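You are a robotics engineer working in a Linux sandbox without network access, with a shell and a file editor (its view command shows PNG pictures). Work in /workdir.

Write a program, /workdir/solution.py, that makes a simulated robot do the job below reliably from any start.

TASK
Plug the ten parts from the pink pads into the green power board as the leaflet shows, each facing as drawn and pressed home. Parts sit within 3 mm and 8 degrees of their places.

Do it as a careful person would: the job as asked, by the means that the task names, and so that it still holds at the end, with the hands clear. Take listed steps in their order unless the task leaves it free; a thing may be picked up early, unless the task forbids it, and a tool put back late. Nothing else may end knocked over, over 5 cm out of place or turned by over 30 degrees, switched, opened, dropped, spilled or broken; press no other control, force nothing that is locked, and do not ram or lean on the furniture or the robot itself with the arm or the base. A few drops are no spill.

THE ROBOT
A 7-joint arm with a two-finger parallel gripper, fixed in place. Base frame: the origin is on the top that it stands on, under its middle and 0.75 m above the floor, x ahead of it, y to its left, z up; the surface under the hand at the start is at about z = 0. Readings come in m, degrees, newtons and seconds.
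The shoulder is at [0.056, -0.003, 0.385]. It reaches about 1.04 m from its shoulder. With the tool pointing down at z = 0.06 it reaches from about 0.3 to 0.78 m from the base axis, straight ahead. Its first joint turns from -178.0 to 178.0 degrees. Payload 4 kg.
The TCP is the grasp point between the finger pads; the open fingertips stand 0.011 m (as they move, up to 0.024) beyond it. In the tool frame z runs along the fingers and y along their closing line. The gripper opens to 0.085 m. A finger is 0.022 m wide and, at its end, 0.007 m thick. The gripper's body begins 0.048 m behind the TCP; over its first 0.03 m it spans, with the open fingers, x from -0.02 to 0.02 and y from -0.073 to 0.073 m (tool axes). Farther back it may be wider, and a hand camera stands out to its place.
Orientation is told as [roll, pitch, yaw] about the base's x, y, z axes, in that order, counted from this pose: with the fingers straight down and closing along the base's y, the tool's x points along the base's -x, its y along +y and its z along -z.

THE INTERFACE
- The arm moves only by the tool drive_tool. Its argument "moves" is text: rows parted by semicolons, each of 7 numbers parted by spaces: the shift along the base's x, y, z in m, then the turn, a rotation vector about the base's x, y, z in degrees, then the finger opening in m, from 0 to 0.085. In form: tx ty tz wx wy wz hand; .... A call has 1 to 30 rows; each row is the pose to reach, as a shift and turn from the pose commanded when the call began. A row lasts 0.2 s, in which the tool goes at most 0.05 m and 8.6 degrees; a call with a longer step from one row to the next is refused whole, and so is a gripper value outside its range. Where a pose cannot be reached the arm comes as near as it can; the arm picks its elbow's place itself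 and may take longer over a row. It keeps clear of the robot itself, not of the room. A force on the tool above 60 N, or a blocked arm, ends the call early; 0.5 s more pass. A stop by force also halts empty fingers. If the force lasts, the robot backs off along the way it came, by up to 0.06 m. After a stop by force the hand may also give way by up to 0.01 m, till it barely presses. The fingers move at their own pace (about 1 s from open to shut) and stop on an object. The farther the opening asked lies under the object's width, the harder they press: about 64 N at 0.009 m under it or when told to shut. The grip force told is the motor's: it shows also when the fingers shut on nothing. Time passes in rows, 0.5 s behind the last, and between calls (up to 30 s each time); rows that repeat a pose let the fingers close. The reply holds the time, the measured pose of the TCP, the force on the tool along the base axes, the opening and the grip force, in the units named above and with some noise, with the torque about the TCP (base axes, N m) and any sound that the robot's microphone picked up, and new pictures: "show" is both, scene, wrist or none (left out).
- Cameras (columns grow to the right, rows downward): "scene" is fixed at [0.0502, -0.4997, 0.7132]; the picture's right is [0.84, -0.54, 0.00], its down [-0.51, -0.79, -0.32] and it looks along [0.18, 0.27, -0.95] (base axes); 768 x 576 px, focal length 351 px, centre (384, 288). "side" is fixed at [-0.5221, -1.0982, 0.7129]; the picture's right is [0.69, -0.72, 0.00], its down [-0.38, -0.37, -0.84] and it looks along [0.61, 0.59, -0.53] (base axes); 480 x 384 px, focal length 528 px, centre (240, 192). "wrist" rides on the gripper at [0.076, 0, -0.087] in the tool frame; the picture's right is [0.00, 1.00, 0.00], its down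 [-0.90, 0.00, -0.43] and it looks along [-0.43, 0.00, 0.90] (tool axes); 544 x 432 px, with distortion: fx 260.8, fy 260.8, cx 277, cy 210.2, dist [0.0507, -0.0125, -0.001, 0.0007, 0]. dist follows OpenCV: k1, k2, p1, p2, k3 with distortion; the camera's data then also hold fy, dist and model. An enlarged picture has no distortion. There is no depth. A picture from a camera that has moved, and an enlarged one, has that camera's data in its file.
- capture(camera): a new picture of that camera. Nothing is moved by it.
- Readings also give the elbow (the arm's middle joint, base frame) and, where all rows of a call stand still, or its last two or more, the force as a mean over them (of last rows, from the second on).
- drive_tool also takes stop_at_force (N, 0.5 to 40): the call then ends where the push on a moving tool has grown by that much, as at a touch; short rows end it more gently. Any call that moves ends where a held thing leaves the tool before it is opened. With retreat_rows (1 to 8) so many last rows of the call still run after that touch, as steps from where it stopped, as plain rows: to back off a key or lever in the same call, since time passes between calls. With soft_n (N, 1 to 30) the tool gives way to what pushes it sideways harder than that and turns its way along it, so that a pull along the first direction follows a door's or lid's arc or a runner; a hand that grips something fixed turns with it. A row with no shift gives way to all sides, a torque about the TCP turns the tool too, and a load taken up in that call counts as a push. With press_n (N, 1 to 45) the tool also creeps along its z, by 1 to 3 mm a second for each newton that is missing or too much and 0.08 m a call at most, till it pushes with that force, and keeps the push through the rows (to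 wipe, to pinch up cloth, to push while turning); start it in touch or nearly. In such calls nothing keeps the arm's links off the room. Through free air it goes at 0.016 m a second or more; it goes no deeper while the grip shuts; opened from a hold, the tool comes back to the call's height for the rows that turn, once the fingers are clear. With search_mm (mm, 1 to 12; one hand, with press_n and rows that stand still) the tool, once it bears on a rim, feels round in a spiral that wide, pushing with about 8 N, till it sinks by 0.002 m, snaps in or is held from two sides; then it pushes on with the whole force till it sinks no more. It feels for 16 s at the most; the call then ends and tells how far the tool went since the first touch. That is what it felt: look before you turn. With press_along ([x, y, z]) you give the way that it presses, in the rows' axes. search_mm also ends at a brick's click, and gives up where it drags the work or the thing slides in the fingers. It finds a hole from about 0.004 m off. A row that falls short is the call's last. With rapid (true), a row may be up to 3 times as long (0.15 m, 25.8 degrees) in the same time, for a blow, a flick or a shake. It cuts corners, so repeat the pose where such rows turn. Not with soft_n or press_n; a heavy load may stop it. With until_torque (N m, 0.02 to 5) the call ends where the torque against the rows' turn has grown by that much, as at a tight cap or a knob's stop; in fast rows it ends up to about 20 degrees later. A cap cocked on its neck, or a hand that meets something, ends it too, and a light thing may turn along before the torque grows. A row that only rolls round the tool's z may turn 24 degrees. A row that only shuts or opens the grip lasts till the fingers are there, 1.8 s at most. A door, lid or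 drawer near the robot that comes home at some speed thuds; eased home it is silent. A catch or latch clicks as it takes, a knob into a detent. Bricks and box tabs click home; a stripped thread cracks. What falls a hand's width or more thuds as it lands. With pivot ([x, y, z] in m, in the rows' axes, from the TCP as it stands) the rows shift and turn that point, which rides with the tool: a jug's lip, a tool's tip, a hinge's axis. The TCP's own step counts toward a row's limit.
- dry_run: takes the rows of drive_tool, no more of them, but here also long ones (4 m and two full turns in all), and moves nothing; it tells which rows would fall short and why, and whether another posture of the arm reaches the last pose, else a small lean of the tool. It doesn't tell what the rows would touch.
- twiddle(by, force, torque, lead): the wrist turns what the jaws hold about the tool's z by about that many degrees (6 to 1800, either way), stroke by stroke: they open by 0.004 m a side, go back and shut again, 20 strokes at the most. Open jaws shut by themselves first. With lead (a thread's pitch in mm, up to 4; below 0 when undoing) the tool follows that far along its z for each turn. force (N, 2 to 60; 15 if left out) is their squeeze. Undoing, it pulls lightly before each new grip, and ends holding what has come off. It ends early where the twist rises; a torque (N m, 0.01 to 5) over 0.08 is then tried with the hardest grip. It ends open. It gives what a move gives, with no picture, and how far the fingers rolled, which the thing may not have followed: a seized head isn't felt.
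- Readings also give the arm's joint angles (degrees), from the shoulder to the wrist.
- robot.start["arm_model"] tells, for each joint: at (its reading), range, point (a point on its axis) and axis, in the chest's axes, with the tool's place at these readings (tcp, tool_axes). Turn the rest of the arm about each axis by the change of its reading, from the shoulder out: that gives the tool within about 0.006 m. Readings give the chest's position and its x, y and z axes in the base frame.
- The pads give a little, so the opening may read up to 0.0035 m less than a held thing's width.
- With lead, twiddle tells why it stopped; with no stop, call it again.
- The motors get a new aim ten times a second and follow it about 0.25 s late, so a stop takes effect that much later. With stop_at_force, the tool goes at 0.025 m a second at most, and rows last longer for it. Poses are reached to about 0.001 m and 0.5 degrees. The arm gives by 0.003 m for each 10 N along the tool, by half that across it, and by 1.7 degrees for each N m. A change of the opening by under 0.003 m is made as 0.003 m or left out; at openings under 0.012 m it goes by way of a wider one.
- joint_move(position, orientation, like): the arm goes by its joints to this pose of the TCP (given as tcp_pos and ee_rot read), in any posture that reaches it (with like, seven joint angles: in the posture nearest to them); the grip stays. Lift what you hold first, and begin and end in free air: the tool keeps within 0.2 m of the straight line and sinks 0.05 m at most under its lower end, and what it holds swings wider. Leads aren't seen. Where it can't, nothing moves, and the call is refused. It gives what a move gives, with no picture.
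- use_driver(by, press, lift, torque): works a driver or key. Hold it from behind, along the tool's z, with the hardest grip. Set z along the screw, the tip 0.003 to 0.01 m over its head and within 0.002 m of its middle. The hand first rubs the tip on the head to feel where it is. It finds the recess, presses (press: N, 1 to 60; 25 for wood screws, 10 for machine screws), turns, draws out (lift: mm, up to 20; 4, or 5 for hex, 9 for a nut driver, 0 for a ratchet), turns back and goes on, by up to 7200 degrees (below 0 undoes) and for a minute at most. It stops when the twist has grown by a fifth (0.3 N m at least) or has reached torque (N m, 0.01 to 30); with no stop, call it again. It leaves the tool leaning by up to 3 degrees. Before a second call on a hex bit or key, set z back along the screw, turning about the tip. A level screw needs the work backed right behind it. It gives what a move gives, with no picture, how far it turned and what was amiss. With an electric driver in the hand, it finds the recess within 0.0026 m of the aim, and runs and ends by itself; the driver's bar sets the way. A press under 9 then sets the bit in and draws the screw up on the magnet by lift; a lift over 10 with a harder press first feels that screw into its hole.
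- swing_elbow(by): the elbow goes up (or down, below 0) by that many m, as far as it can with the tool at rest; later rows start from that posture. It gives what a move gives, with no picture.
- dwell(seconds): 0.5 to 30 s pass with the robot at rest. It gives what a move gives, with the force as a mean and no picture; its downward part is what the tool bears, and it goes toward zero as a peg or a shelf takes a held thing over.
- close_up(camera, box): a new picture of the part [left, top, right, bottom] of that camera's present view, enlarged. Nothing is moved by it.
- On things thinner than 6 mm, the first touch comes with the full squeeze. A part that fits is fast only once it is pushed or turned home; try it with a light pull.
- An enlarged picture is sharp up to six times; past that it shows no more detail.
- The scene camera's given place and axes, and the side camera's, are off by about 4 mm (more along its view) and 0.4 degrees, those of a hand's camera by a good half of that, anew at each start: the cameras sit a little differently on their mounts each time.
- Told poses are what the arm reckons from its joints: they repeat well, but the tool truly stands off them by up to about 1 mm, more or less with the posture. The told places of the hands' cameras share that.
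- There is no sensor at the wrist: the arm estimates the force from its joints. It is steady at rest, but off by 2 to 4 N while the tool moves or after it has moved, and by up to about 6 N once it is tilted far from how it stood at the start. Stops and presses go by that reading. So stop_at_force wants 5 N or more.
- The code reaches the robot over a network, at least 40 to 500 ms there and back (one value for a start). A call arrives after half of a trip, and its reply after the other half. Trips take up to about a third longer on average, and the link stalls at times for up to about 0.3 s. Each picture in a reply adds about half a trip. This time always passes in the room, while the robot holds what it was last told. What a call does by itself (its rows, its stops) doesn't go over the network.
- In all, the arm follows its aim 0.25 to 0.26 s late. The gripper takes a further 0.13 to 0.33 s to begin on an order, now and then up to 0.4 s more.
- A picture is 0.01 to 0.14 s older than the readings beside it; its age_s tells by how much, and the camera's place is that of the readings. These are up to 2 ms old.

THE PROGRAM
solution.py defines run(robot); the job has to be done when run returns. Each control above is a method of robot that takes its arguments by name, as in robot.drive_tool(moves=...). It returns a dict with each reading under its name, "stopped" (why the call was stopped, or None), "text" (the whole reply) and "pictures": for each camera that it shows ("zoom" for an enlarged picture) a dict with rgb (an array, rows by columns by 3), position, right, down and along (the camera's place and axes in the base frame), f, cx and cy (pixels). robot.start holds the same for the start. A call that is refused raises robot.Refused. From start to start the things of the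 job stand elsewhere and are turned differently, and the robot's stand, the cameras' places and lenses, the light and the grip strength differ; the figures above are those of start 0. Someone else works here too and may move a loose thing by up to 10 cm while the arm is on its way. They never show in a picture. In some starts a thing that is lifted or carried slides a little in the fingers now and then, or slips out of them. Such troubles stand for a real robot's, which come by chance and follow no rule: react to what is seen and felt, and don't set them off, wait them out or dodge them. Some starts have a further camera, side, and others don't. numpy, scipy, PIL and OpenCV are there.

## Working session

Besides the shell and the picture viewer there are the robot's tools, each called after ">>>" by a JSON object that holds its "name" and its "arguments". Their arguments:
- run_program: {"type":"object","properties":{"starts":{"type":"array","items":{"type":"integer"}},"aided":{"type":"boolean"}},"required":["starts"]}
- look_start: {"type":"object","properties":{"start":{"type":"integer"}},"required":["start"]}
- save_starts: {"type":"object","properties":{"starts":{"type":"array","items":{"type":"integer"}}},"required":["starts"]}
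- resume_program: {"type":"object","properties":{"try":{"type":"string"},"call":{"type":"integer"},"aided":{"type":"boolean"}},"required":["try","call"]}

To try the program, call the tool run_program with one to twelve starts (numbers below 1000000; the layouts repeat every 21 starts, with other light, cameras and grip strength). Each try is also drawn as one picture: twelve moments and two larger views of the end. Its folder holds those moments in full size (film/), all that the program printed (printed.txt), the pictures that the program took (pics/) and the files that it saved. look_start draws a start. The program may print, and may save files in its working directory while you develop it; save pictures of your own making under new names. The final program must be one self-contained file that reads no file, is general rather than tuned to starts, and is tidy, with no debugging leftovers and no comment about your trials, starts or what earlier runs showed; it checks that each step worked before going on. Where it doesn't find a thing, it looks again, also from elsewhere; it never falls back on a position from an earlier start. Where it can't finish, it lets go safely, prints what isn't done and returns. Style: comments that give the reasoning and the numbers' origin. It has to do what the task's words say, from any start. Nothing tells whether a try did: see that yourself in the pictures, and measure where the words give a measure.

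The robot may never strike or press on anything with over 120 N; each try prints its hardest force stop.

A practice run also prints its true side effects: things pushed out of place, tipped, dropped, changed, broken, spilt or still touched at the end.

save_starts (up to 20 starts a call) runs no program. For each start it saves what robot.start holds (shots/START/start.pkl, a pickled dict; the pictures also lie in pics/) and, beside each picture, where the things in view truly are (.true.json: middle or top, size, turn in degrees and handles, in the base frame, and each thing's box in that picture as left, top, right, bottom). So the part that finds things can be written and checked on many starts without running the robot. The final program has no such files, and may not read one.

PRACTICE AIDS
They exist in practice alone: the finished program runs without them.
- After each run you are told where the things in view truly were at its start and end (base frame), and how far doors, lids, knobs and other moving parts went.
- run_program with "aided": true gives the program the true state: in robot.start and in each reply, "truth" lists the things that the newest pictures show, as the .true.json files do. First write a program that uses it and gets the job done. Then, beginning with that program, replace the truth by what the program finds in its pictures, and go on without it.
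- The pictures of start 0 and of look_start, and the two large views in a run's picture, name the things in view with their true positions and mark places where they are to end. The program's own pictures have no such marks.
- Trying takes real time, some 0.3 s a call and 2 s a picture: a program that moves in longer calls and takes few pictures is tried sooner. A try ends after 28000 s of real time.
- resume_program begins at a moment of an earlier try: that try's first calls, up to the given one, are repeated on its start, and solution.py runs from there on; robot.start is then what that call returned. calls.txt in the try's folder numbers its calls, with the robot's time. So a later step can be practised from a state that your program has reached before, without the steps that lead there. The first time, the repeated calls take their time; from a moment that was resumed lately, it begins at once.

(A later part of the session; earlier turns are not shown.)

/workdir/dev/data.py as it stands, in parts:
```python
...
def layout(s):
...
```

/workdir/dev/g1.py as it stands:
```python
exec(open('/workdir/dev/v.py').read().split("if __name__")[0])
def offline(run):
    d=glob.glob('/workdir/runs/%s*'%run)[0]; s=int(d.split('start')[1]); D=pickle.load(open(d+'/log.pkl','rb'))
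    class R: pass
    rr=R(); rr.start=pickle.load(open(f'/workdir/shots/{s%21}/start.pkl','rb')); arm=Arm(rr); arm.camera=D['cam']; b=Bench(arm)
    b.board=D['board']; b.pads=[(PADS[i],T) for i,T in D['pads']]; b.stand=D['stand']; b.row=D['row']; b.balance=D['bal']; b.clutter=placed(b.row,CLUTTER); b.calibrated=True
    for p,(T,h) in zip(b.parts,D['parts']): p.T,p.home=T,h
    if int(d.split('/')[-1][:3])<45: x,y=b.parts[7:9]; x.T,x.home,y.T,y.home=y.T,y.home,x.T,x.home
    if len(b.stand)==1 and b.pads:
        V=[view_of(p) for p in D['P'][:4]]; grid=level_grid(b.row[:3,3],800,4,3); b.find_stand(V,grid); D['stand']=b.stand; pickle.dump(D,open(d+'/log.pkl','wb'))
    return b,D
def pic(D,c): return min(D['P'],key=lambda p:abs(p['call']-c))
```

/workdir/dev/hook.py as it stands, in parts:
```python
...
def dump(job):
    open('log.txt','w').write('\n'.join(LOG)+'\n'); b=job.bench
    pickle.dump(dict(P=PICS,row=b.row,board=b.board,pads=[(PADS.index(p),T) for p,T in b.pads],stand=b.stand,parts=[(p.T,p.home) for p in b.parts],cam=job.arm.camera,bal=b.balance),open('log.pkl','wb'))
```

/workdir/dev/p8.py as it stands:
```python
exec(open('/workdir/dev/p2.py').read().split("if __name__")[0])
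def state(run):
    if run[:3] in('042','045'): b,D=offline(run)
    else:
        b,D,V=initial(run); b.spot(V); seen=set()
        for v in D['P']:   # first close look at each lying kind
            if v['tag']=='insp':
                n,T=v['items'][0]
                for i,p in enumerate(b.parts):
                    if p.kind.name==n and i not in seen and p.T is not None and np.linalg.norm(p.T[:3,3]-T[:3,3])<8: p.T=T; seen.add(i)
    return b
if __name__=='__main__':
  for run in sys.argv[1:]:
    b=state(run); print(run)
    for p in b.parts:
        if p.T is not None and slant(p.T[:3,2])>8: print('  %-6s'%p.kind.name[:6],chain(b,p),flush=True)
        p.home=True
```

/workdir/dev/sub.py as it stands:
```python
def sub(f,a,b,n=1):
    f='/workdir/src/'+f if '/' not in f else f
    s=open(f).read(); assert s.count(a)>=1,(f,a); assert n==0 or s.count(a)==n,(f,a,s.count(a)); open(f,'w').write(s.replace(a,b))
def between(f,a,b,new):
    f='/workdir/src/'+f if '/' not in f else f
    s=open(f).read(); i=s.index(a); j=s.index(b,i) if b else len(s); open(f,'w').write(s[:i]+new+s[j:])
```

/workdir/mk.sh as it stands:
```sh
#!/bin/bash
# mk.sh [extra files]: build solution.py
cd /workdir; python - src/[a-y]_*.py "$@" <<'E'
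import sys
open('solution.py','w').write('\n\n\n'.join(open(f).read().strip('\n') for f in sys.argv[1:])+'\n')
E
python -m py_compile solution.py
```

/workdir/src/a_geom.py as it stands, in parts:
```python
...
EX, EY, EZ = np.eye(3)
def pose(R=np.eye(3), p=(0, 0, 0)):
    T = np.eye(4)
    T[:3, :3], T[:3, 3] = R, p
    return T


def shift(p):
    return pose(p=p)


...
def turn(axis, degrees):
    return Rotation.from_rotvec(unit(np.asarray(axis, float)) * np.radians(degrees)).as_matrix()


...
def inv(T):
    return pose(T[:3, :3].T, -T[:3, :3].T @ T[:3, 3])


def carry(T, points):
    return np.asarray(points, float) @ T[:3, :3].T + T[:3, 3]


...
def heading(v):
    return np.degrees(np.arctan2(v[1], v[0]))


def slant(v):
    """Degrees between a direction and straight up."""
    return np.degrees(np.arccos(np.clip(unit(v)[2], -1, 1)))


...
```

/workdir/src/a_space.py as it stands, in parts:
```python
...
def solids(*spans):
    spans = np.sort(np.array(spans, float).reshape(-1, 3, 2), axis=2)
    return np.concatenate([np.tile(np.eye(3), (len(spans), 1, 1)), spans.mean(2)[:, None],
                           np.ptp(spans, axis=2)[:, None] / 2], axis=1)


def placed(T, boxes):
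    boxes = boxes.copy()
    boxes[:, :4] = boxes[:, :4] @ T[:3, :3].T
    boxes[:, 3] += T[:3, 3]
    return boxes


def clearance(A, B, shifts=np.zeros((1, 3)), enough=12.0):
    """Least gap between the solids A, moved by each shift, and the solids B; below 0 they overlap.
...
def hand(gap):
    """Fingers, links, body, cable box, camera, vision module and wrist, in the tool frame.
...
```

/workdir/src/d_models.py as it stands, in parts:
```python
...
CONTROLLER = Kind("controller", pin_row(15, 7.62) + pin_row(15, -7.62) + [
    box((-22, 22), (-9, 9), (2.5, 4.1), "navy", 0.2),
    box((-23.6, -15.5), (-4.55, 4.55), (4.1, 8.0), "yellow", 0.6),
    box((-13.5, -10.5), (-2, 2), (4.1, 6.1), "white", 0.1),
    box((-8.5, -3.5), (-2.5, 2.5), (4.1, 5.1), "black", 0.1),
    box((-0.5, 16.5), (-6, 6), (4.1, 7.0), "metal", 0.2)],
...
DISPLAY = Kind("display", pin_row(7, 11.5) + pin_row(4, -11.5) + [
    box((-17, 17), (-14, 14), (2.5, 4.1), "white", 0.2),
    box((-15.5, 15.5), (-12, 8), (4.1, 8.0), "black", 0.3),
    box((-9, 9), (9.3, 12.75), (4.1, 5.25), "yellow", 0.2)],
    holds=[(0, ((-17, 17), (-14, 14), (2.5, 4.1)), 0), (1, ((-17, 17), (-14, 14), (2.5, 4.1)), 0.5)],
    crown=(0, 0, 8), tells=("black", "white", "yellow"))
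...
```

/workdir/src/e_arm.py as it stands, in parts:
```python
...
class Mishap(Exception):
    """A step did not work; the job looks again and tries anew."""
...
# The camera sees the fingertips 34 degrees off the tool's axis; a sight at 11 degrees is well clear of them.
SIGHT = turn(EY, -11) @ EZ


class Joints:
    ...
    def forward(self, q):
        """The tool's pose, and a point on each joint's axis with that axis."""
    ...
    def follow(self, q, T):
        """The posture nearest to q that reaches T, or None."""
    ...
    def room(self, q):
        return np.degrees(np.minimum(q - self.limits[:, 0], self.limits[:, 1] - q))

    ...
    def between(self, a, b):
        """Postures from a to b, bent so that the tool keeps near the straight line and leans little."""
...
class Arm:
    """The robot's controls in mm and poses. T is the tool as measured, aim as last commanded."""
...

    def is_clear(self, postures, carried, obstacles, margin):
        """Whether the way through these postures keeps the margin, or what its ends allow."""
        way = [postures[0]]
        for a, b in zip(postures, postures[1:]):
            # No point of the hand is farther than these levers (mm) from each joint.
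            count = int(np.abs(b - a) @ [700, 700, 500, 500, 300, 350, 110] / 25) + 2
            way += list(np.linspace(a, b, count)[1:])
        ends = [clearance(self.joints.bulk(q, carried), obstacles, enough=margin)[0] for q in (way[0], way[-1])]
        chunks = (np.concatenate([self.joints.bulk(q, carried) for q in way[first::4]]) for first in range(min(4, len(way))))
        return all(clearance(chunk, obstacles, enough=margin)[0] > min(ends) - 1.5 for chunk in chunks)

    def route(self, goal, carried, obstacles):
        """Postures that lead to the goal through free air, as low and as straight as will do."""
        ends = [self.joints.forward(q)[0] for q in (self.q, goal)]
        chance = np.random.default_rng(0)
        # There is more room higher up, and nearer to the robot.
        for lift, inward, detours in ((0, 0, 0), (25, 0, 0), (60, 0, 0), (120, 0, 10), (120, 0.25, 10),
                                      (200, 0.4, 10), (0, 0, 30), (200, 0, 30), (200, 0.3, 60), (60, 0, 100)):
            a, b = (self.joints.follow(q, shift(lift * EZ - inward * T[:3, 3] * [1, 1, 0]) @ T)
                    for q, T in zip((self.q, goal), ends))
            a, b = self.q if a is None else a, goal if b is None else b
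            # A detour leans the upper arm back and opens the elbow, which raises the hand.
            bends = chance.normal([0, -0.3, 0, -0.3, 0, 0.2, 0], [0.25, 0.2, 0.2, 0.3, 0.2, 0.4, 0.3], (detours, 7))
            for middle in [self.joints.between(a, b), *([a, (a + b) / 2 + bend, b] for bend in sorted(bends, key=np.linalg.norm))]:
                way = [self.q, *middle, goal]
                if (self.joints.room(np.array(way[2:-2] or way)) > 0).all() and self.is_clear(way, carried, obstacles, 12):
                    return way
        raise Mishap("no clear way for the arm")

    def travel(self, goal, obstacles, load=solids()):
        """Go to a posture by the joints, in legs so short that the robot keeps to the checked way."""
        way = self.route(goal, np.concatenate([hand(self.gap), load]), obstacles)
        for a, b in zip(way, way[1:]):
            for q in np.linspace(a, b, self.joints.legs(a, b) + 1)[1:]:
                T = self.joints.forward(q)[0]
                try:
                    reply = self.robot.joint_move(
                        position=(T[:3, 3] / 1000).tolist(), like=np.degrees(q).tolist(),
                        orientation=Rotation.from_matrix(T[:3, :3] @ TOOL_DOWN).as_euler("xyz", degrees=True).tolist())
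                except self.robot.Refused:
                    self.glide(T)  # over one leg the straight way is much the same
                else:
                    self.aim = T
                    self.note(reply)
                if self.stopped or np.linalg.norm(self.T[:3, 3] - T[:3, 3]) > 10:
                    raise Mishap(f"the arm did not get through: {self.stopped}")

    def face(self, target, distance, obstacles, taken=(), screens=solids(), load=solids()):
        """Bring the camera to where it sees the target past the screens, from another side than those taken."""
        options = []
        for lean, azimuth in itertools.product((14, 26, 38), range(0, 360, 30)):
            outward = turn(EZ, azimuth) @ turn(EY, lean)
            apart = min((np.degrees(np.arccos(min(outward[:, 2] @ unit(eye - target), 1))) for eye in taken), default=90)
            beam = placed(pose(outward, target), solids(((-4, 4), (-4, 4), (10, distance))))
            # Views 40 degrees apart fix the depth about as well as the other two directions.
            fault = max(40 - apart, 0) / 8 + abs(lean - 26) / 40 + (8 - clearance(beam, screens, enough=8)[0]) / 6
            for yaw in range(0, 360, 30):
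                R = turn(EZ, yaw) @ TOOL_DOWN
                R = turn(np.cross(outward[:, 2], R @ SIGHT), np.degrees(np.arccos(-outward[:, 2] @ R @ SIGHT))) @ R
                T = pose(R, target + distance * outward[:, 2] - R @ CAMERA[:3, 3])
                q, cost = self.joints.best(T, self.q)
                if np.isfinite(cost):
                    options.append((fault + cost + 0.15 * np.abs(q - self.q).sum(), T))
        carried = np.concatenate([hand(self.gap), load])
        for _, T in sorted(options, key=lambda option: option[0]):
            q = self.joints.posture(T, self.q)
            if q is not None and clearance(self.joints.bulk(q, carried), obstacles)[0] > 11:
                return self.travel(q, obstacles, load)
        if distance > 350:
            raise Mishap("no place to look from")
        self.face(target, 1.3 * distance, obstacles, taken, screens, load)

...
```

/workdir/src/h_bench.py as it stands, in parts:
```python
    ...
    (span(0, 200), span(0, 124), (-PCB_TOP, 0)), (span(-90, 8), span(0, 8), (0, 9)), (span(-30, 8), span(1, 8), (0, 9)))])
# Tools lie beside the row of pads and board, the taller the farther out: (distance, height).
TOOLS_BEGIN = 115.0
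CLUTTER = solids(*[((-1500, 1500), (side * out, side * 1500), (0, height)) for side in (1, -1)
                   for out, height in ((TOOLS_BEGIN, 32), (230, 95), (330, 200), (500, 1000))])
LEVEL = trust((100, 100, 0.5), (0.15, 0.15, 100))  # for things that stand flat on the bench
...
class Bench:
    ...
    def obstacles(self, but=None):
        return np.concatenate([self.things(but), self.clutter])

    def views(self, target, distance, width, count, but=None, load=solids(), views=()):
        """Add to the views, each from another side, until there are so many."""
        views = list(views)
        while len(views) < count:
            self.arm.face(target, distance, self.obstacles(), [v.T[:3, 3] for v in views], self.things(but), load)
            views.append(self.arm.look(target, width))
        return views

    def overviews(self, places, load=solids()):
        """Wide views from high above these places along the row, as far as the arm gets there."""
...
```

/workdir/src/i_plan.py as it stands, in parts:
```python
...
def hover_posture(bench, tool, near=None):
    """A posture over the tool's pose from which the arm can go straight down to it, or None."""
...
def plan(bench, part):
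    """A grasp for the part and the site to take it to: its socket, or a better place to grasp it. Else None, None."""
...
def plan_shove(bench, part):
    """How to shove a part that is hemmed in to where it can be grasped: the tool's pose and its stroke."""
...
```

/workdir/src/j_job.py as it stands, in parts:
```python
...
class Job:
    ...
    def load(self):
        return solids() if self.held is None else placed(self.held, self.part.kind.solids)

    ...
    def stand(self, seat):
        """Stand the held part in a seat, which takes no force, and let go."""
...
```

```bash
cd /workdir && cat dev/v.py | head -40; cat > dev/w1.py <<'E'
# route stress test: collects route problems (start q, goal q, carried, obstacles) over all layouts and random drops
exec(open('/workdir/dev/p8.py').read().split("if __name__")[0])
PROB=[]
def fake(b,tag):
    arm=b.arm; J=arm.joints
    def travel(goal,obstacles,load=solids()):
        PROB.append(dict(tag=tag[0],q=arm.q.copy(),goal=goal,carried=np.concatenate([hand(arm.gap),load]),obs=obstacles,run=tag[1]))
        arm.q=goal; arm.T=arm.aim=J.forward(goal)[0]
    arm.travel=travel
    class V: pass
    def look(t,w): v=V(); v.T=arm.T@arm.camera; return v
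    arm.look=look
def goto(arm,T):
    q=arm.joints.follow(arm.q,T)
    if q is not None: arm.q,arm.T=q,T
def play(b,p,tag):
    arm=b.arm
    for k in range(5):
        tag[0]='look '+p.name
        try: b.views(carry(p.T,p.kind.shape.middle),190,60,2,but=p)
        except Mishap as e: print('   ',p.name,e); return
        g,site=plan(b,p)
        if g is None:
            try: tool,stroke=plan_shove(b,p)
            except Mishap: print('   NOROOM',p.name,p.T[:3,3].round()); return
            tag[0]='shove '+p.name; arm.gap=0; arm.travel(hover_posture(b,tool,arm.q),b.obstacles()); goto(arm,shift(stroke)@arm.T); p.T=shift(stroke)@p.T; continue
        tag[0]='pick '+p.name; arm.gap=g.opening; arm.travel(hover_posture(b,p.T@g.G,arm.q),b.obstacles())
        goto(arm,shift(45*EZ)@p.T@g.G); arm.gap=g.width; p.T=None
        tag[0]='place '+p.name; q=hover_posture(b,site.T@g.G,arm.q)
        arm.travel(q,b.obstacles(),placed(inv(g.G),p.kind.solids)); arm.gap=g.opening; goal=site.T
        if site.pushed: return
        if site.threaded: p.T=goal; continue
        p.T=shift((6-carry(goal,p.kind.shape.corners)[:,2].min())*EZ)@goal
        if p.kind in(CONTROLLER,DISPLAY) and abs(slant(p.T[:3,2])-90)<1:
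            foot=carry(p.T,(0,-np.sign(p.T[2,1])*p.kind.shape.hi[:,1].max(),4.1)); p.T=shift(foot)@pose(turn(np.cross(EZ,p.T[:3,2]),8))@shift(-foot)@p.T
if __name__=='__main__':
  for run in sys.argv[2:]:
    t=time.time(); b=state(run); tag=['',run]; fake(b,tag)
    if not b.pads: continue
    b.arm.gap=85; tag[0]='overview'; b.overviews((-300,-80,80,300)); b.views(b.board[:3,3],260,270,5)
    for _,T in b.pads: b.views(T[:3,3]+10*EZ,300,320,2)
    for p in b.parts:
        if p.T is not None: play(b,p,tag)
        p.home=True
    print(run,len(PROB),round(time.time()-t),flush=True)
  pickle.dump(PROB,open(sys.argv[1],'wb'))
E
./mk.sh; mkdir -p tmp; (python dev/w1.py tmp/probA.pkl 042_start213 042_start214 042_start215 042_start216 042_start218 042_start219 042_start220 042_start221 046_start236 046_start228 > tmp/a.txt 2>&1 &  python dev/w1.py tmp/probB.pkl 045_start222 045_start223 045_start224 045_start225 045_start227 045_start229 045_start240 046_start238 046_start244 038_start0 > tmp/b.txt 2>&1; wait); cat tmp/a.txt tmp/b.txt
```

```text
# v.py run call... : show pictures (with overlay) taken at these calls; call suffix r = raw
exec(open('/workdir/dev/data.py').read())
K={k.name:k.shape for k in KIND.values()}; K['board']=BOARD; K['pad0'],K['pad1']=(p.shape for p in PADS)
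def view_of(p): return View(dict(rgb=cv2.imdecode(p['jpg'],1),f=p['f'],cx=p['c'][0]+.5,cy=p['c'][1]+.5,right=EX,down=EY,along=EZ,position=EX),p['T'])
if __name__=='__main__':
    d=glob.glob('/workdir/runs/%s*'%sys.argv[1])[0]; D=pickle.load(open(d+'/log.pkl','rb')); ims=[]
    for a in sys.argv[2:]:
        c=int(a.rstrip('r')); p=min(D['P'],key=lambda p:abs(p['call']-c)); v=view_of(p); im=v.rgb.copy()
        if not a.endswith('r'):
            for n,T in p['items']: draw(v,K[n],T,img=im)
        ims.append(im)
    mont(ims,'pics/m1.png',2 if len(ims)<5 else 3)
Traceback (most recent call last):
  File "/workdir/dev/w1.py", line 2, in <module>
    exec(open('/workdir/dev/p8.py').read().split("if __name__")[0])
    ~~~~^^^^^^^^^^^^^^^^^^^^^^^^^^^^^^^^^^^^^^^^^^^^^^^^^^^^^^^^^^^
  File "<string>", line 1
    exec(open('/workdir/dev/p2.py').read().split("
                                                 ^
SyntaxError: unterminated string literal (detected at line 1)
Traceback (most recent call last):
  File "/workdir/dev/w1.py", line 2, in <module>
    exec(open('/workdir/dev/p8.py').read().split("if __name__")[0])
    ~~~~^^^^^^^^^^^^^^^^^^^^^^^^^^^^^^^^^^^^^^^^^^^^^^^^^^^^^^^^^^^
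  File "<string>", line 1
    exec(open('/workdir/dev/p2.py').read().split("
                                                 ^
SyntaxError: unterminated string literal (detected at line 1)
```

```bash
cd /workdir && sed -i '2s/.*/exec(open("\/workdir\/dev\/p8.py").read().split("\\nif __"+"name__")[0])/' dev/w1.py && head -3 dev/w1.py && head -5 dev/data.py && (python dev/w1.py tmp/probA.pkl 042_start213 042_start214 042_start215 042_start216 042_start218 042_start219 042_start220 042_start221 046_start236 046_start228 > tmp/a.txt 2>&1 &  python dev/w1.py tmp/probB.pkl 045_start222 045_start223 045_start224 045_start225 045_start227 045_start229 045_start240 046_start238 046_start244 038_start0 > tmp/b.txt 2>&1; wait); cat tmp/a.txt tmp/b.txt
```

```text
# route stress test: collects route problems (start q, goal q, carried, obstacles) over all layouts and random drops
exec(open("/workdir/dev/p8.py").read().split("\nif __"+"name__")[0])
PROB=[]
exec(open('/workdir/dev/lib.py').read())
KIND={'controller module':CONTROLLER,'display module':DISPLAY,'driver module':DRIVER,'radio module':RADIO,'relay':RELAY,'red blade fuse':RED_FUSE,'blue blade fuse':BLUE_FUSE,'terminal plug':PLUG}
RUNS={1:'012',3:'012',2:'013',4:'013',7:'013',8:'013',16:'013',17:'013'}
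def load(s):
    L,tr,sc=pickle.load(open(f'/workdir/runs/{RUNS[s]}_start{s}/log.pkl','rb'))
Still running in the background as job /tmp/bash_jobs.1000/2e122cafba90 (pid 9819).
```

```bash
cd /workdir && cp -r src keep/src_046 && cat > tmp/edit1.py <<'E'
exec(open('dev/sub.py').read())
between('e_arm.py','    def is_clear(self','    def travel(self','''    def is_clear(self, postures, carried, obstacles, margin):
        """Whether the way through these postures keeps the margin."""
        way = [postures[0]]
        for a, b in zip(postures, postures[1:]):
            # No point of the hand is farther than these levers (mm) from each joint.
            count = int(np.abs(b - a) @ [700, 700, 500, 500, 300, 350, 110] / 25) + 2
            way += list(np.linspace(a, b, count)[1:])
        chunks = (np.concatenate([self.joints.bulk(q, carried) for q in way[first::4]]) for first in range(min(4, len(way))))
        return all(clearance(chunk, obstacles, enough=margin + 1)[0] > margin for chunk in chunks)

    def exits(self, q, carried, obstacles):
        """Short ways from a posture to where the hand has room, with their lengths: up, and away from what is tall."""
        T, bulk = self.joints.forward(q)[0], self.joints.bulk(q, carried)
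        margin, tall = min(clearance(bulk, obstacles)[0] - 1.5, ROOM), obstacles[obstacles[:, 3, 2] > 45]
        for lift, aside in ((0, 0), (25, 0), (60, 0), (120, 0), (200, 0), (25, 50), (60, 120), (140, 120), (220, 220)):
            steps = np.array([turn(EZ, azimuth) @ (aside, 0, lift) for azimuth in range(0, 360, 30 if aside else 360)])
            for step in steps[np.argsort(-clearance(bulk, tall, steps, enough=300))]:
                way = [q, *(self.joints.follow(q, shift(s) @ T) for s in [25 * EZ] * (aside > 0) + [step] * (lift > 0))]
                if (all(p is not None for p in way) and self.is_clear(way[-1:], carried, obstacles, ROOM)
                        and self.is_clear(way, carried, obstacles, margin)):
                    yield lift + 2 * aside, way
                    break

    def route(self, goal, carried, obstacles):
        """Postures that lead to the goal through free air, as low and as straight as will do."""
        ends = itertools.product(*(self.exits(q, carried, obstacles) for q in (self.q, goal)))
        ends = [(out, back[::-1]) for (m, out), (n, back) in sorted(ends, key=lambda pair: pair[0][0] + pair[1][0])]
        for out, back in ends:
            middle = self.joints.between(out[-1], back[0])
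            if self.is_clear(middle, carried, obstacles, ROOM):
                return out + middle[1:-1] + back
        # A detour leans the upper arm back and opens the elbow, which raises the hand.
        bends = np.random.default_rng(0).normal([0, -0.3, 0, -0.3, 0, 0.2, 0], [0.25, 0.2, 0.2, 0.3, 0.2, 0.4, 0.3], (300, 7))
        for bend, (out, back) in zip(sorted(bends, key=np.linalg.norm), itertools.cycle(ends[::-1][:12])):
            middle = [out[-1], (out[-1] + back[0]) / 2 + bend, back[0]]
            if (self.joints.room(middle[1]) > 0).all() and self.is_clear(middle, carried, obstacles, ROOM):
                return out + middle[1:-1] + back
        raise Mishap("no clear way for the arm")

''')
sub('e_arm.py','''SIGHT = turn(EY, -11) @ EZ
''','''SIGHT = turn(EY, -11) @ EZ
ROOM = 10.0  # that the hand keeps from all things on its way from one place to another
''')
sub('h_bench.py','''# Tools lie beside the row of pads and board, the taller the farther out: (distance, height).''','''# Tools lie beside the row of pads and board, the taller the farther out, and then comes a shelf: (distance, height).''')
sub('h_bench.py','(330, 200), (500, 1000))','(330, 200), (380, 1000))')
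E
python tmp/edit1.py; cat dev/lib.py | head -20; cat tmp/a.txt tmp/b.txt
```

```text
import pickle,glob,json,sys,os,time
for _f in sorted(glob.glob('/workdir/src/[a-y]_*.py')): exec(compile(open(_f).read(),_f,'exec'))
exec(open('/workdir/dev/mont.py').read())
np.set_printoptions(precision=2,suppress=True,linewidth=170)
def draw(view,shape,T,others=(),img=None,blur=.2):
    im=view.rgb.copy() if img is None else img
    m=Matches(shape,T,view,.6,others)
    if not len(m.points): return im
    g,w,met=m.gaps(T,blur)
    for p,k in zip(m.pixels,met):
        cv2.circle(im,(int(p[0]*16+.5),int(p[1]*16+.5)),18,(0,255,255) if k>.4 else (255,60,0),-1,cv2.LINE_AA,4)
    return im
def crop(im,view,T,shape,half=170):
    c=view.project(carry(T,shape.middle)).astype(int); im=cv2.copyMakeBorder(im,600,600,600,600,0); c=np.clip(c,-300,800)+600
    return im[c[1]-half:c[1]+half,c[0]-half:c[0]+half]
def calibrate(make,P,groups,free,reaches=(1.5,1,.6,.5,.4),pri=.02,verbose=True,pitch=1.):
    """groups: list of dict(T=object pose, views=[View], others=..). Each view gets own small pose offset."""
    P=dict(P)
    for reach in reaches:
        S=Shape(make(P),pitch); dS=[]
042_start213 65 42
042_start214 138 81
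042_start215 214 77
042_start216 283 72
042_start218 360 87
042_start220 429 63
042_start221 498 67
046_start236 574 92
045_start222 65 59
045_start223 142 103
045_start224 219 95
045_start225 288 70
045_start227 357 81
045_start229 426 72
045_start240 495 71
   NOROOM blue fuse (15 A) [ 614. -425.    1.]
046_start238 542 41
```

```bash
cd /workdir && cat > dev/w2.py <<'E'
exec(open('/workdir/dev/g1.py').read())
import collections
P=pickle.load(open(sys.argv[1],'rb')); C=collections.Counter(); arms={}; T0=time.time(); worst=[]
for k,p in enumerate(P):
    if p['run'] not in arms: arms[p['run']]=offline(p['run'])[0]
    b=arms[p['run']]; arm=b.arm; J=arm.joints; arm.q=p['q']; obs=np.concatenate([p['obs'][:-8],b.clutter])
    t=time.time(); n=[0]; cl=Arm.is_clear; det=[0]
    room=J.room
    def r2(q):
        if sys._getframe(1).f_code.co_name=='route': det[0]+=1
        return room(q)
    J.room=r2
    try: way=arm.route(p['goal'],p['carried'],obs)
    except Mishap:
        C['fail']+=1; print('FAIL',k,p['run'],p['tag'],[ (round(clearance(J.bulk(q,p['carried']),obs)[0],1),len(list(arm.exits(q,p['carried'],obs)))) for q in(p['q'],p['goal'])],np.degrees(p['goal']-p['q']).round(),flush=True); continue
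    finally: del J.room
    legs=sum(J.legs(a,c) for a,c in zip(way,way[1:])); C['n']+=1; C['legs']+=legs; C['det']+=det[0]>0
    if det[0]: print('detour',k,p['run'],p['tag'],det[0],np.degrees(p['goal']-p['q']).round(),'%.0fs'%(time.time()-t),flush=True)
print(dict(C),round(time.time()-T0))
E
sleep 120; cat tmp/a.txt tmp/b.txt | tail -22; ls tmp
```

```text
042_start213 65 42
042_start214 138 81
042_start215 214 77
042_start216 283 72
042_start218 360 87
042_start220 429 63
042_start221 498 67
046_start236 574 92
046_start228 646 74
045_start222 65 59
045_start223 142 103
045_start224 219 95
045_start225 288 70
045_start227 357 81
045_start229 426 72
045_start240 495 71
   NOROOM blue fuse (15 A) [ 614. -425.    1.]
046_start238 542 41
046_start244 619 98
a.txt
b.txt
edit1.py
probA.pkl
```

```bash
cd /workdir && sleep 45; tail -3 tmp/b.txt; ls tmp; (python dev/w2.py tmp/probA.pkl > tmp/a.txt 2>&1 & python dev/w2.py tmp/probB.pkl > tmp/b.txt 2>&1; wait); cat tmp/a.txt tmp/b.txt | cut -c1-150
```

```text
046_start238 542 41
046_start244 619 98
038_start0 688 79
a.txt
b.txt
edit1.py
probA.pkl
probB.pkl
FAIL 47 042_start213 pick red fuse (10 A) [(np.float64(9.3), 4), (np.float64(1.9), 0)] [-11.   9.  -0. -29. -13.  13. 141.]
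FAIL 48 042_start213 place red fuse (10 A) [(np.float64(-3.1), 0), (np.float64(12.0), 9)] [ -39.  -23.    1.   58.  -78.  -27. -109.]
FAIL 193 042_start215 shove blue fuse (15 A) [(np.float64(12.0), 9), (np.float64(6.0), 0)] [ 26.   0.  -0.  -7.  55. -10.   6.]
FAIL 196 042_start215 pick blue fuse (15 A) [(np.float64(12.0), 9), (np.float64(3.0), 0)] [ 22.  19.  -0. -45.  46.  34.  -2.]
FAIL 197 042_start215 place blue fuse (15 A) [(np.float64(0.8), 0), (np.float64(12.0), 9)] [ -12.  -14.    0.   35.  -36.  -26. -135.]
FAIL 262 042_start216 place relay (RELAY 2) [(np.float64(9.6), 0), (np.float64(12.0), 9)] [ -4. -25.   7.  61. -10. -36. -72.]
FAIL 265 042_start216 pick red fuse (10 A) [(np.float64(12.0), 9), (np.float64(1.7), 0)] [  -0.   19.   -1.  -43.  -10.   41. -143.]
FAIL 334 042_start218 pick relay (RELAY 2) [(np.float64(12.0), 9), (np.float64(7.0), 0)] [ 19.  13.   6. -34.  32.  22.  55.]
FAIL 335 042_start218 place relay (RELAY 2) [(np.float64(2.0), 0), (np.float64(12.0), 9)] [ -8. -25.   8.  62. -10. -36. -73.]
FAIL 338 042_start218 pick red fuse (10 A) [(np.float64(12.0), 9), (np.float64(9.5), 0)] [   3.   25.   -6.  -53.    4.   51. -150.]
FAIL 339 042_start218 place red fuse (10 A) [(np.float64(4.9), 0), (np.float64(9.1), 8)] [  4. -22.  -1.  54.   6. -26. -25.]
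FAIL 354 042_start218 pick terminal plug (POWER) [(np.float64(12.0), 9), (np.float64(4.4), 0)] [ 22.   1.  -0. -11.  41.  -3.  64.]
FAIL 355 042_start218 place terminal plug (POWER) [(np.float64(4.1), 0), (np.float64(12.0), 9)] [  -3.   -8.    6.   21.  -17.   -9. -209.]
FAIL 403 042_start220 pick relay (RELAY 2) [(np.float64(12.0), 9), (np.float64(0.9), 0)] [ 19.  12.   6. -33.  32.  22.  52.]
FAIL 407 042_start220 pick red fuse (10 A) [(np.float64(12.0), 9), (np.float64(1.4), 0)] [  33.   15.   11.  -33.   52.   24. -147.]
FAIL 476 042_start221 pick red fuse (10 A) [(np.float64(12.0), 9), (np.float64(2.2), 0)] [ 33.   7.  -0. -20.  66.   9.  -2.]
FAIL 477 042_start221 place red fuse (10 A) [(np.float64(-2.8), 0), (np.float64(9.1), 8)] [  8. -16.  -0.  40.   2. -15. -22.]
FAIL 553 046_start236 shove blue fuse (15 A) [(np.float64(12.0), 9), (np.float64(9.0), 0)] [-17.   0.  -6.  -6. -17. -10. 140.]
FAIL 556 046_start236 pick blue fuse (15 A) [(np.float64(12.0), 9), (np.float64(2.1), 0)] [  23.   20.    5.  -46.   41.   35. -181.]
FAIL 557 046_start236 place blue fuse (15 A) [(np.float64(1.0), 0), (np.float64(12.0), 9)] [-16. -14. -10.  36. -25. -28. 220.]
FAIL 617 046_start228 pick relay (RELAY 2) [(np.float64(12.0), 8), (np.float64(3.8), 0)] [-15.  -6.  -0.  14. -20. -20. -51.]
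FAIL 621 046_start228 pick red fuse (10 A) [(np.float64(12.0), 9), (np.float64(9.4), 0)] [  36.   14.    5.  -35.   64.   22. -183.]
FAIL 622 046_start228 place red fuse (10 A) [(np.float64(4.4), 0), (np.float64(8.9), 8)] [-11. -12.  22.  34. -41.   2. -44.]
{'n': 623, 'legs': 1409, 'det': 0, 'fail': 23} 112
FAIL 39 045_start222 pick relay (RELAY 1) [(np.float64(12.0), 9), (np.float64(4.6), 0)] [ 20.   8.  -0. -27.  41.  12.  18.]
FAIL 47 045_start222 pick red fuse (10 A) [(np.float64(12.0), 9), (np.float64(6.6), 0)] [ 21.  15.   5. -24.  40.  18. -61.]
FAIL 116 045_start223 pick red fuse (10 A) [(np.float64(12.0), 9), (np.float64(5.6), 0)] [   5.   26.   -6.  -53.   10.   52. -154.]
FAIL 117 045_start223 place red fuse (10 A) [(np.float64(0.6), 0), (np.float64(8.9), 8)] [ 11. -21.  -1.  53.   7. -24. -25.]
FAIL 136 045_start223 pick terminal plug (POWER) [(np.float64(12.0), 9), (np.float64(3.5), 0)] [ 11.  10. -26. -31.  96.  19.  73.]
FAIL 137 045_start223 place terminal plug (POWER) [(np.float64(2.3), 0), (np.float64(12.0), 9)] [ -11.   -8.   32.   14.  -61.    6. -225.]
FAIL 197 045_start224 pick blue fuse (15 A) [(np.float64(12.0), 9), (np.float64(3.1), 0)] [ 17.  12. -15. -42.  84.  26.  67.]
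FAIL 198 045_start224 place blue fuse (15 A) [(np.float64(2.9), 0), (np.float64(12.0), 9)] [  17.   -0.   21.   20.   24.   14. -116.]
FAIL 266 045_start225 pick relay (RELAY 2) [(np.float64(12.0), 8), (np.float64(4.4), 0)] [  9.  10.   6. -18.  14.  11. 139.]
FAIL 267 045_start225 place relay (RELAY 2) [(np.float64(-0.6), 0), (np.float64(12.0), 9)] [ -4. -24.   7.  60. -10. -35. -73.]
FAIL 270 045_start225 pick red fuse (10 A) [(np.float64(12.0), 9), (np.float64(4.0), 0)] [   4.   22.   -1.  -47.    1.   45. -151.]
FAIL 271 045_start225 place red fuse (10 A) [(np.float64(-0.4), 0), (np.float64(12.0), 9)] [-30. -20. -16.  52. -44. -29. 227.]
detour 397 045_start229 place relay (RELAY 1) 4 [ -2. -24.   8.  60. -12. -34. -72.] 0s
FAIL 526 046_start238 pick relay (RELAY 1) [(np.float64(12.0), 9), (np.float64(4.7), 0)] [22. -1. -0. -6. 35. -7.  8.]
FAIL 527 046_start238 place relay (RELAY 1) [(np.float64(-0.3), 0), (np.float64(12.0), 9)] [ -0. -20.   8.  53. -14. -32. -74.]
FAIL 530 046_start238 pick red fuse (10 A) [(np.float64(12.0), 9), (np.float64(4.9), 0)] [  24.   19.    5.  -37.   60.   32. -105.]
FAIL 531 046_start238 place red fuse (10 A) [(np.float64(2.7), 0), (np.float64(9.8), 9)] [  4. -16.  -6.  40.  10. -17. -23.]
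FAIL 589 046_start244 pick relay (RELAY 2) [(np.float64(12.0), 8), (np.float64(3.7), 0)] [-16.  -5.  -5.  11. -15. -18. 130.]
FAIL 590 046_start244 place relay (RELAY 2) [(np.float64(-1.3), 0), (np.float64(12.0), 9)] [ -3. -23.  12.  56. -17. -28. -67.]
FAIL 593 046_start244 pick red fuse (10 A) [(np.float64(12.0), 9), (np.float64(8.8), 0)] [  34.   17.   11.  -38.   56.   27. -144.]
FAIL 594 046_start244 place red fuse (10 A) [(np.float64(3.8), 0), (np.float64(9.0), 8)] [ 10. -21.  -6.  53.  12. -23. -26.]
FAIL 613 046_start244 pick terminal plug (POWER) [(np.float64(12.0), 9), (np.float64(1.1), 0)] [ 11.  10. -26. -32.  96.  19.  74.]
FAIL 614 046_start244 place terminal plug (POWER) [(np.float64(1.2), 0), (np.float64(12.0), 9)] [ 18.  -3.  32.   2. -15.  12. -99.]
FAIL 659 038_start0 place relay (RELAY 1) [(np.float64(8.8), 0), (np.float64(12.0), 9)] [ -2. -25.   8.  63. -11. -38. -74.]
{'n': 665, 'legs': 1454, 'det': 1, 'fail': 23} 116
```

```bash
cd /workdir && cat > dev/w3.py <<'E'
exec(open('/workdir/dev/g1.py').read())
P=pickle.load(open(sys.argv[1],'rb'))
for k in map(int,sys.argv[2:]):
    p=P[k]; b=offline(p['run'])[0]; J=b.arm.joints; obs=np.concatenate([p['obs'][:-8],b.clutter])
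    q=min((p['q'],p['goal']),key=lambda q:clearance(J.bulk(q,p['carried']),obs)[0]); B=J.bulk(q,p['carried']); T=J.forward(q)[0]
    print(k,p['tag'],'T',T[:3,3].round(),'z',T[:3,2].round(2),'x',T[:3,0].round(2),'q',np.degrees(q).round())
    g=np.array([[clearance(B[i:i+1],obs[j:j+1],enough=25)[0] for j in range(len(obs))] for i in range(len(B))])
    for i,j in zip(*np.nonzero(g<12)): print('   hand',i,len(B),'obs',j,obs[j,3].round(),obs[j,4].round(),'%.1f'%g[i,j])
    print('   up',clearance(B,obs,np.outer([0,10,25,60,120,200],EZ),enough=50).round(1), [None if (x:=J.follow(q,shift(h*EZ)@T)) is None else round(clearance(J.bulk(x,p['carried']),obs)[0],1) for h in (25,60,120)])
E
python dev/w3.py tmp/probA.pkl 47 48 193 196 262 265 354 553
```

```text
47 pick red fuse (10 A) T [  54. -688.   78.] z [-0.57  0.01 -0.82] x [ 0.82  0.   -0.57] q [-76.  82.  -0.  29.  34.  81.  67.]
   hand 8 14 obs 4 [  28. -948.  132.] [214.  16. 152.] 3.6
   hand 12 14 obs 4 [  28. -948.  132.] [214.  16. 152.] 1.9
   up [  1.9  -3.1  -5.4 -12.5 -25.7  15.3] [np.float64(-5.4), np.float64(-12.5), np.float64(-25.7)]
48 place red fuse (10 A) T [  54. -687.   88.] z [-0.57  0.01 -0.82] x [ 0.82  0.   -0.57] q [-76.  81.  -0.  29.  34.  81.  67.]
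   hand 8 17 obs 4 [  28. -948.  132.] [214.  16. 152.] -1.3
   hand 12 17 obs 4 [  28. -948.  132.] [214.  16. 152.] -3.1
   up [ -3.1  -5.2  -2.1 -17.3 -24.5  24.8] [np.float64(-2.1), np.float64(-17.3), np.float64(-24.4)]
193 shove blue fuse (15 A) T [  72. -711.   68.] z [-0.18 -0.18 -0.97] x [ 0.98 -0.02 -0.18] q [-84.  69.  -0.  54.  16.  49.  75.]
   hand 7 14 obs 4 [  14. -959.  132.] [214.  16. 152.] 8.1
   hand 8 14 obs 4 [  14. -959.  132.] [214.  16. 152.] 6.0
   hand 12 14 obs 4 [  14. -959.  132.] [214.  16. 152.] 11.6
   up [  6.    3.2  -4.3 -21.8 -24.8  14.9] [np.float64(-4.3), np.float64(-21.8), np.float64(-24.8)]
196 pick blue fuse (15 A) T [  72. -680.   68.] z [-0.28  0.08 -0.96] x [ 0.91 -0.28 -0.3 ] q [-82.  80.  -0.  28.  16.  80.  61.]
   hand 7 14 obs 4 [  14. -959.  132.] [214.  16. 152.] 5.6
   hand 12 14 obs 4 [  14. -959.  132.] [214.  16. 152.] 3.0
   up [  3.    0.6  -6.9 -13.  -17.9  17.2] [np.float64(-6.9), np.float64(-12.9), np.float64(-17.9)]
262 place relay (RELAY 2) T [  94. -686.   90.] z [ 0.  0. -1.] x [ 1. -0.  0.] q [-87.  71.  -0.  42.  -0.  67.  87.]
   hand 11 17 obs 4 [  -2. -966.  132.] [214.  16. 152.] 9.6
   up [ 9.6  9.6  4.3 -4.4 -4.3 42.8] [np.float64(4.3), np.float64(-4.4), np.float64(-4.3)]
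265 pick red fuse (10 A) T [  45. -685.   80.] z [-0.25 -0.01 -0.97] x [-0.97 -0.    0.25] q [-83.  72.   5.  43.  11.  66. -99.]
   hand 7 14 obs 4 [  -2. -966.  132.] [214.  16. 152.] 1.7
   up [ 1.7 -3.3 -3.8 -4.  -4.1 25.3] [np.float64(-3.8), np.float64(-3.9), np.float64(-4.1)]
354 pick terminal plug (POWER) T [  25. -688.   69.] z [-0.05 -0.06 -1.  ] x [ 0.7   0.71 -0.08] q [-92.  70.  -0.  49.   3.  57. 135.]
   hand 7 14 obs 4 [  14. -966.  132.] [214.  16. 152.] 4.4
   hand 8 14 obs 4 [  14. -966.  132.] [214.  16. 152.] 6.7
   up [ 4.4  3.7  2.6  1.5  7.4 39.3] [np.float64(2.6), np.float64(1.6), np.float64(7.4)]
553 shove blue fuse (15 A) T [  73. -711.   68.] z [-0.18 -0.18 -0.97] x [ 0.98 -0.02 -0.18] q [-86.  69.  -6.  53.  22.  50.  71.]
   hand 7 14 obs 4 [  14. -962.  132.] [214.  16. 152.] 9.0
   hand 8 14 obs 4 [  14. -962.  132.] [214.  16. 152.] 9.4
   up [  9.    4.   -3.5 -18.8 -21.4  18.3] [np.float64(-3.5), np.float64(-18.8), np.float64(-21.4)]
```

```bash
cd /workdir && cat > tmp/edit1.py <<'E'
exec(open('dev/sub.py').read())
between('e_arm.py','    def exits(self','    def route(self','''    def escape(self, q, carried, obstacles):
        """The postures of the shortest straight way from a tight place to where the hand has room."""
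        ways = np.array([turn(EZ, azimuth) @ turn(EY, lean) @ EZ for lean in (0, 30, 60, 90) for azimuth in range(0, 360, 30)])
        steps = np.arange(0, 76, 5)[:, None, None] * ways
        gaps = clearance(self.joints.bulk(q, carried), obstacles, steps.reshape(-1, 3), ROOM + 4).reshape(len(steps), -1)
        gaps[np.minimum.accumulate(gaps) < min(gaps[0, 0] - 0.5, ROOM)] = -np.inf  # it must not get tighter first
        for row in (5, 10, 15) * int(gaps[0, 0] <= ROOM):
            for way in np.argsort(-gaps[row], kind="stable")[:(gaps[row] > ROOM + 1).sum()]:
                out = self.joints.follow(q, shift(steps[row, way]) @ self.joints.forward(q)[0])
                if out is not None and self.is_clear([out], carried, obstacles):
                    return [q, out]
        return [q]

    def exits(self, q, carried, obstacles):
        """Ways from a posture to ever more room, with their costs: up, and away from what is tall."""
        start = self.escape(q, carried, obstacles)
        yield 0, start
        q, tall = start[-1], obstacles[obstacles[:, 3, 2] > 45]
        for lift, aside in ((30, 0), (80, 0), (170, 0), (10, 60), (50, 120), (140, 120), (220, 220)):
            steps = np.array([turn(EZ, azimuth) @ (aside, 0, lift) for azimuth in range(0, 360, 30 if aside else 360)])
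            for step in steps[np.argsort(-clearance(self.joints.bulk(q, carried), tall, steps, 300))]:
                out = self.joints.follow(q, shift(step) @ self.joints.forward(q)[0])
                if out is not None and self.is_clear([q, out], carried, obstacles):
                    yield lift + 2 * aside, start + [out]
                    break

''')
sub('e_arm.py','def is_clear(self, postures, carried, obstacles, margin):\n        """Whether the way through these postures keeps the margin."""','def is_clear(self, postures, carried, obstacles):\n        """Whether the hand has room all along the way through these postures."""')
sub('e_arm.py','clearance(chunk, obstacles, enough=margin + 1)[0] > margin','clearance(chunk, obstacles)[0] > ROOM')
sub('e_arm.py','carried, obstacles, ROOM)','carried, obstacles)',0)
sub('e_arm.py','if q is not None and clearance(self.joints.bulk(q, carried), obstacles)[0] > 11:','if q is not None and self.is_clear([q], carried, obstacles):')
E
python tmp/edit1.py; (python dev/w2.py tmp/probA.pkl > tmp/a.txt 2>&1 & python dev/w2.py tmp/probB.pkl > tmp/b.txt 2>&1; wait); cat tmp/a.txt tmp/b.txt | cut -c1-150
```

```text
FAIL 15 042_start213 pick controller (MCU) [(np.float64(-13.2), 6), (np.float64(-57.4), 1)] [ 15.   7.  16.  10.  -5. -11.  -7.]
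FAIL 16 042_start213 place controller (MCU) [(np.float64(-52.0), 1), (np.float64(12.0), 8)] [-28.   2.  -1. -23.  17.  12.   7.]
FAIL 87 042_start214 look display (DISPLAY) [(np.float64(12.0), 8), (np.float64(-78.6), 1)] [ 55.  16.  28.  -2.   2.  -3. -72.]
FAIL 88 042_start214 pick display (DISPLAY) [(np.float64(-78.6), 1), (np.float64(12.0), 8)] [-43. -13.  -7.  19. -44. -17.  28.]
FAIL 217 042_start216 overview [(np.float64(12.0), 8), (np.float64(-67.4), 1)] [  4.  22.  -0. -27.  13.   3.  26.]
FAIL 218 042_start216 overview [(np.float64(-67.4), 1), (np.float64(12.0), 8)] [ -4.   0.   0.  35. -11. -15.  -0.]
FAIL 589 046_start228 pick controller (MCU) [(np.float64(-6.1), 7), (np.float64(-54.9), 1)] [ 17.   4.  17.  15.  -3. -19.  -7.]
FAIL 590 046_start228 place controller (MCU) [(np.float64(-48.6), 1), (np.float64(12.0), 7)] [-52.  25.  17. -83. -41.  78. -12.]
{'n': 638, 'legs': 1399, 'det': 0, 'fail': 8} 143
FAIL 303 045_start227 pick controller (MCU) [(np.float64(12.0), 8), (np.float64(-83.8), 1)] [105.  11.  28.   3.  31.  -8. -38.]
FAIL 304 045_start227 place controller (MCU) [(np.float64(-79.4), 1), (np.float64(-6.9), 8)] [-22.   3.  -7. -26.  26.  17.  -4.]
FAIL 549 046_start244 overview [(np.float64(6.3), 7), (np.float64(-67.4), 1)] [-20.  19. -14. -50. -20.  47.  47.]
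FAIL 550 046_start244 overview [(np.float64(-67.4), 1), (np.float64(12.0), 8)] [-47.  -1.  -0. -14. -43.   7.   2.]
{'n': 684, 'legs': 1448, 'det': 0, 'fail': 4} 139
```

```bash
cd /workdir && cat > dev/w4.py <<'E'
exec(open('/workdir/dev/g1.py').read())
P=pickle.load(open(sys.argv[1],'rb'))
for k in map(int,sys.argv[2:]):
    p=P[k]; b=offline(p['run'])[0]; J=b.arm.joints; T,pts,_=J.forward(p['goal'])
    print(k,p['tag'],'row',b.row[:2,3].round(),round(heading(b.row[:3,0])),'tool',T[:3,3].round(),'elbow',pts[3].round(),'wrist',pts[5].round(),'elbow in row',carry(inv(b.row),pts[3]).round(), 'stand y',carry(inv(b.row),b.stand[2,3]).round())
E
python dev/w4.py tmp/probA.pkl 15 87 217 589;python dev/w4.py tmp/probB.pkl 303 549; python - <<'E'
exec(open('/workdir/dev/g1.py').read())
import inspect
for s in (0,1,16,18):
    print(s,[(x['name'],np.round(np.array(x['centre'])*1e3).tolist(),np.round(np.array(x['size'])*1e3).tolist()) for x in layout(s) if x['centre'][2]+x['size'][2]/2>0.11 or 'board' in x['name']])
E
```

```text
15 pick controller (MCU) row [  36. -429.] -92 tool [ 110. -186.   71.] elbow [ 396. -144.  592.] wrist [ 323. -211.  294.] elbow in row [-295.  352.  592.] stand y [520.   6. 132.]
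87 look display (DISPLAY) row [  33. -423.] 94 tool [ 149. -277.   77.] elbow [ 386. -159.  598.] wrist [ 328. -308.  328.] elbow in row [ 239. -371.  598.] stand y [-550.   56.  132.]
217 overview row [  36. -435.] -88 tool [ 241. -621.  334.] elbow [ 231. -275.  654.] wrist [ 403. -528.  581.] elbow in row [-155.  200.  654.] stand y [529. -53. 132.]
589 pick controller (MCU) row [  57. -435.] 92 tool [ 114. -190.   71.] elbow [ 391. -133.  608.] wrist [ 311. -195.  311.] elbow in row [ 287. -347.  608.] stand y [-527.   54.  132.]
303 pick controller (MCU) row [  42. -423.] -88 tool [ 106. -185.   70.] elbow [ 410. -130.  578.] wrist [ 321. -219.  290.] elbow in row [-282.  376.  578.] stand y [522. -17. 132.]
549 overview row [  36. -426.] 88 tool [ 192. -447.  132.] elbow [ 265. -318.  570.] wrist [ 398. -505.  355.] elbow in row [ 115. -226.  570.] stand y [-541.   -5.  132.]
0 [('power board', [26.0, -425.0, 16.0], [216.0, 138.0, 31.0]), ('lamp circuit board', [225.0, -420.0, 11.0], [90.0, 60.0, 22.0])]
1 [('power board', [340.0, -269.0, 16.0], [216.0, 138.0, 31.0]), ('lamp circuit board', [456.0, -138.0, 11.0], [90.0, 60.0, 22.0])]
16 [('power board', [32.0, -463.0, 16.0], [216.0, 138.0, 31.0]), ('lamp circuit board', [225.0, -420.0, 11.0], [90.0, 60.0, 22.0])]
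18 [('power board', [32.0, -408.0, 16.0], [216.0, 138.0, 31.0]), ('lamp circuit board', [225.0, -420.0, 11.0], [90.0, 60.0, 22.0])]
```

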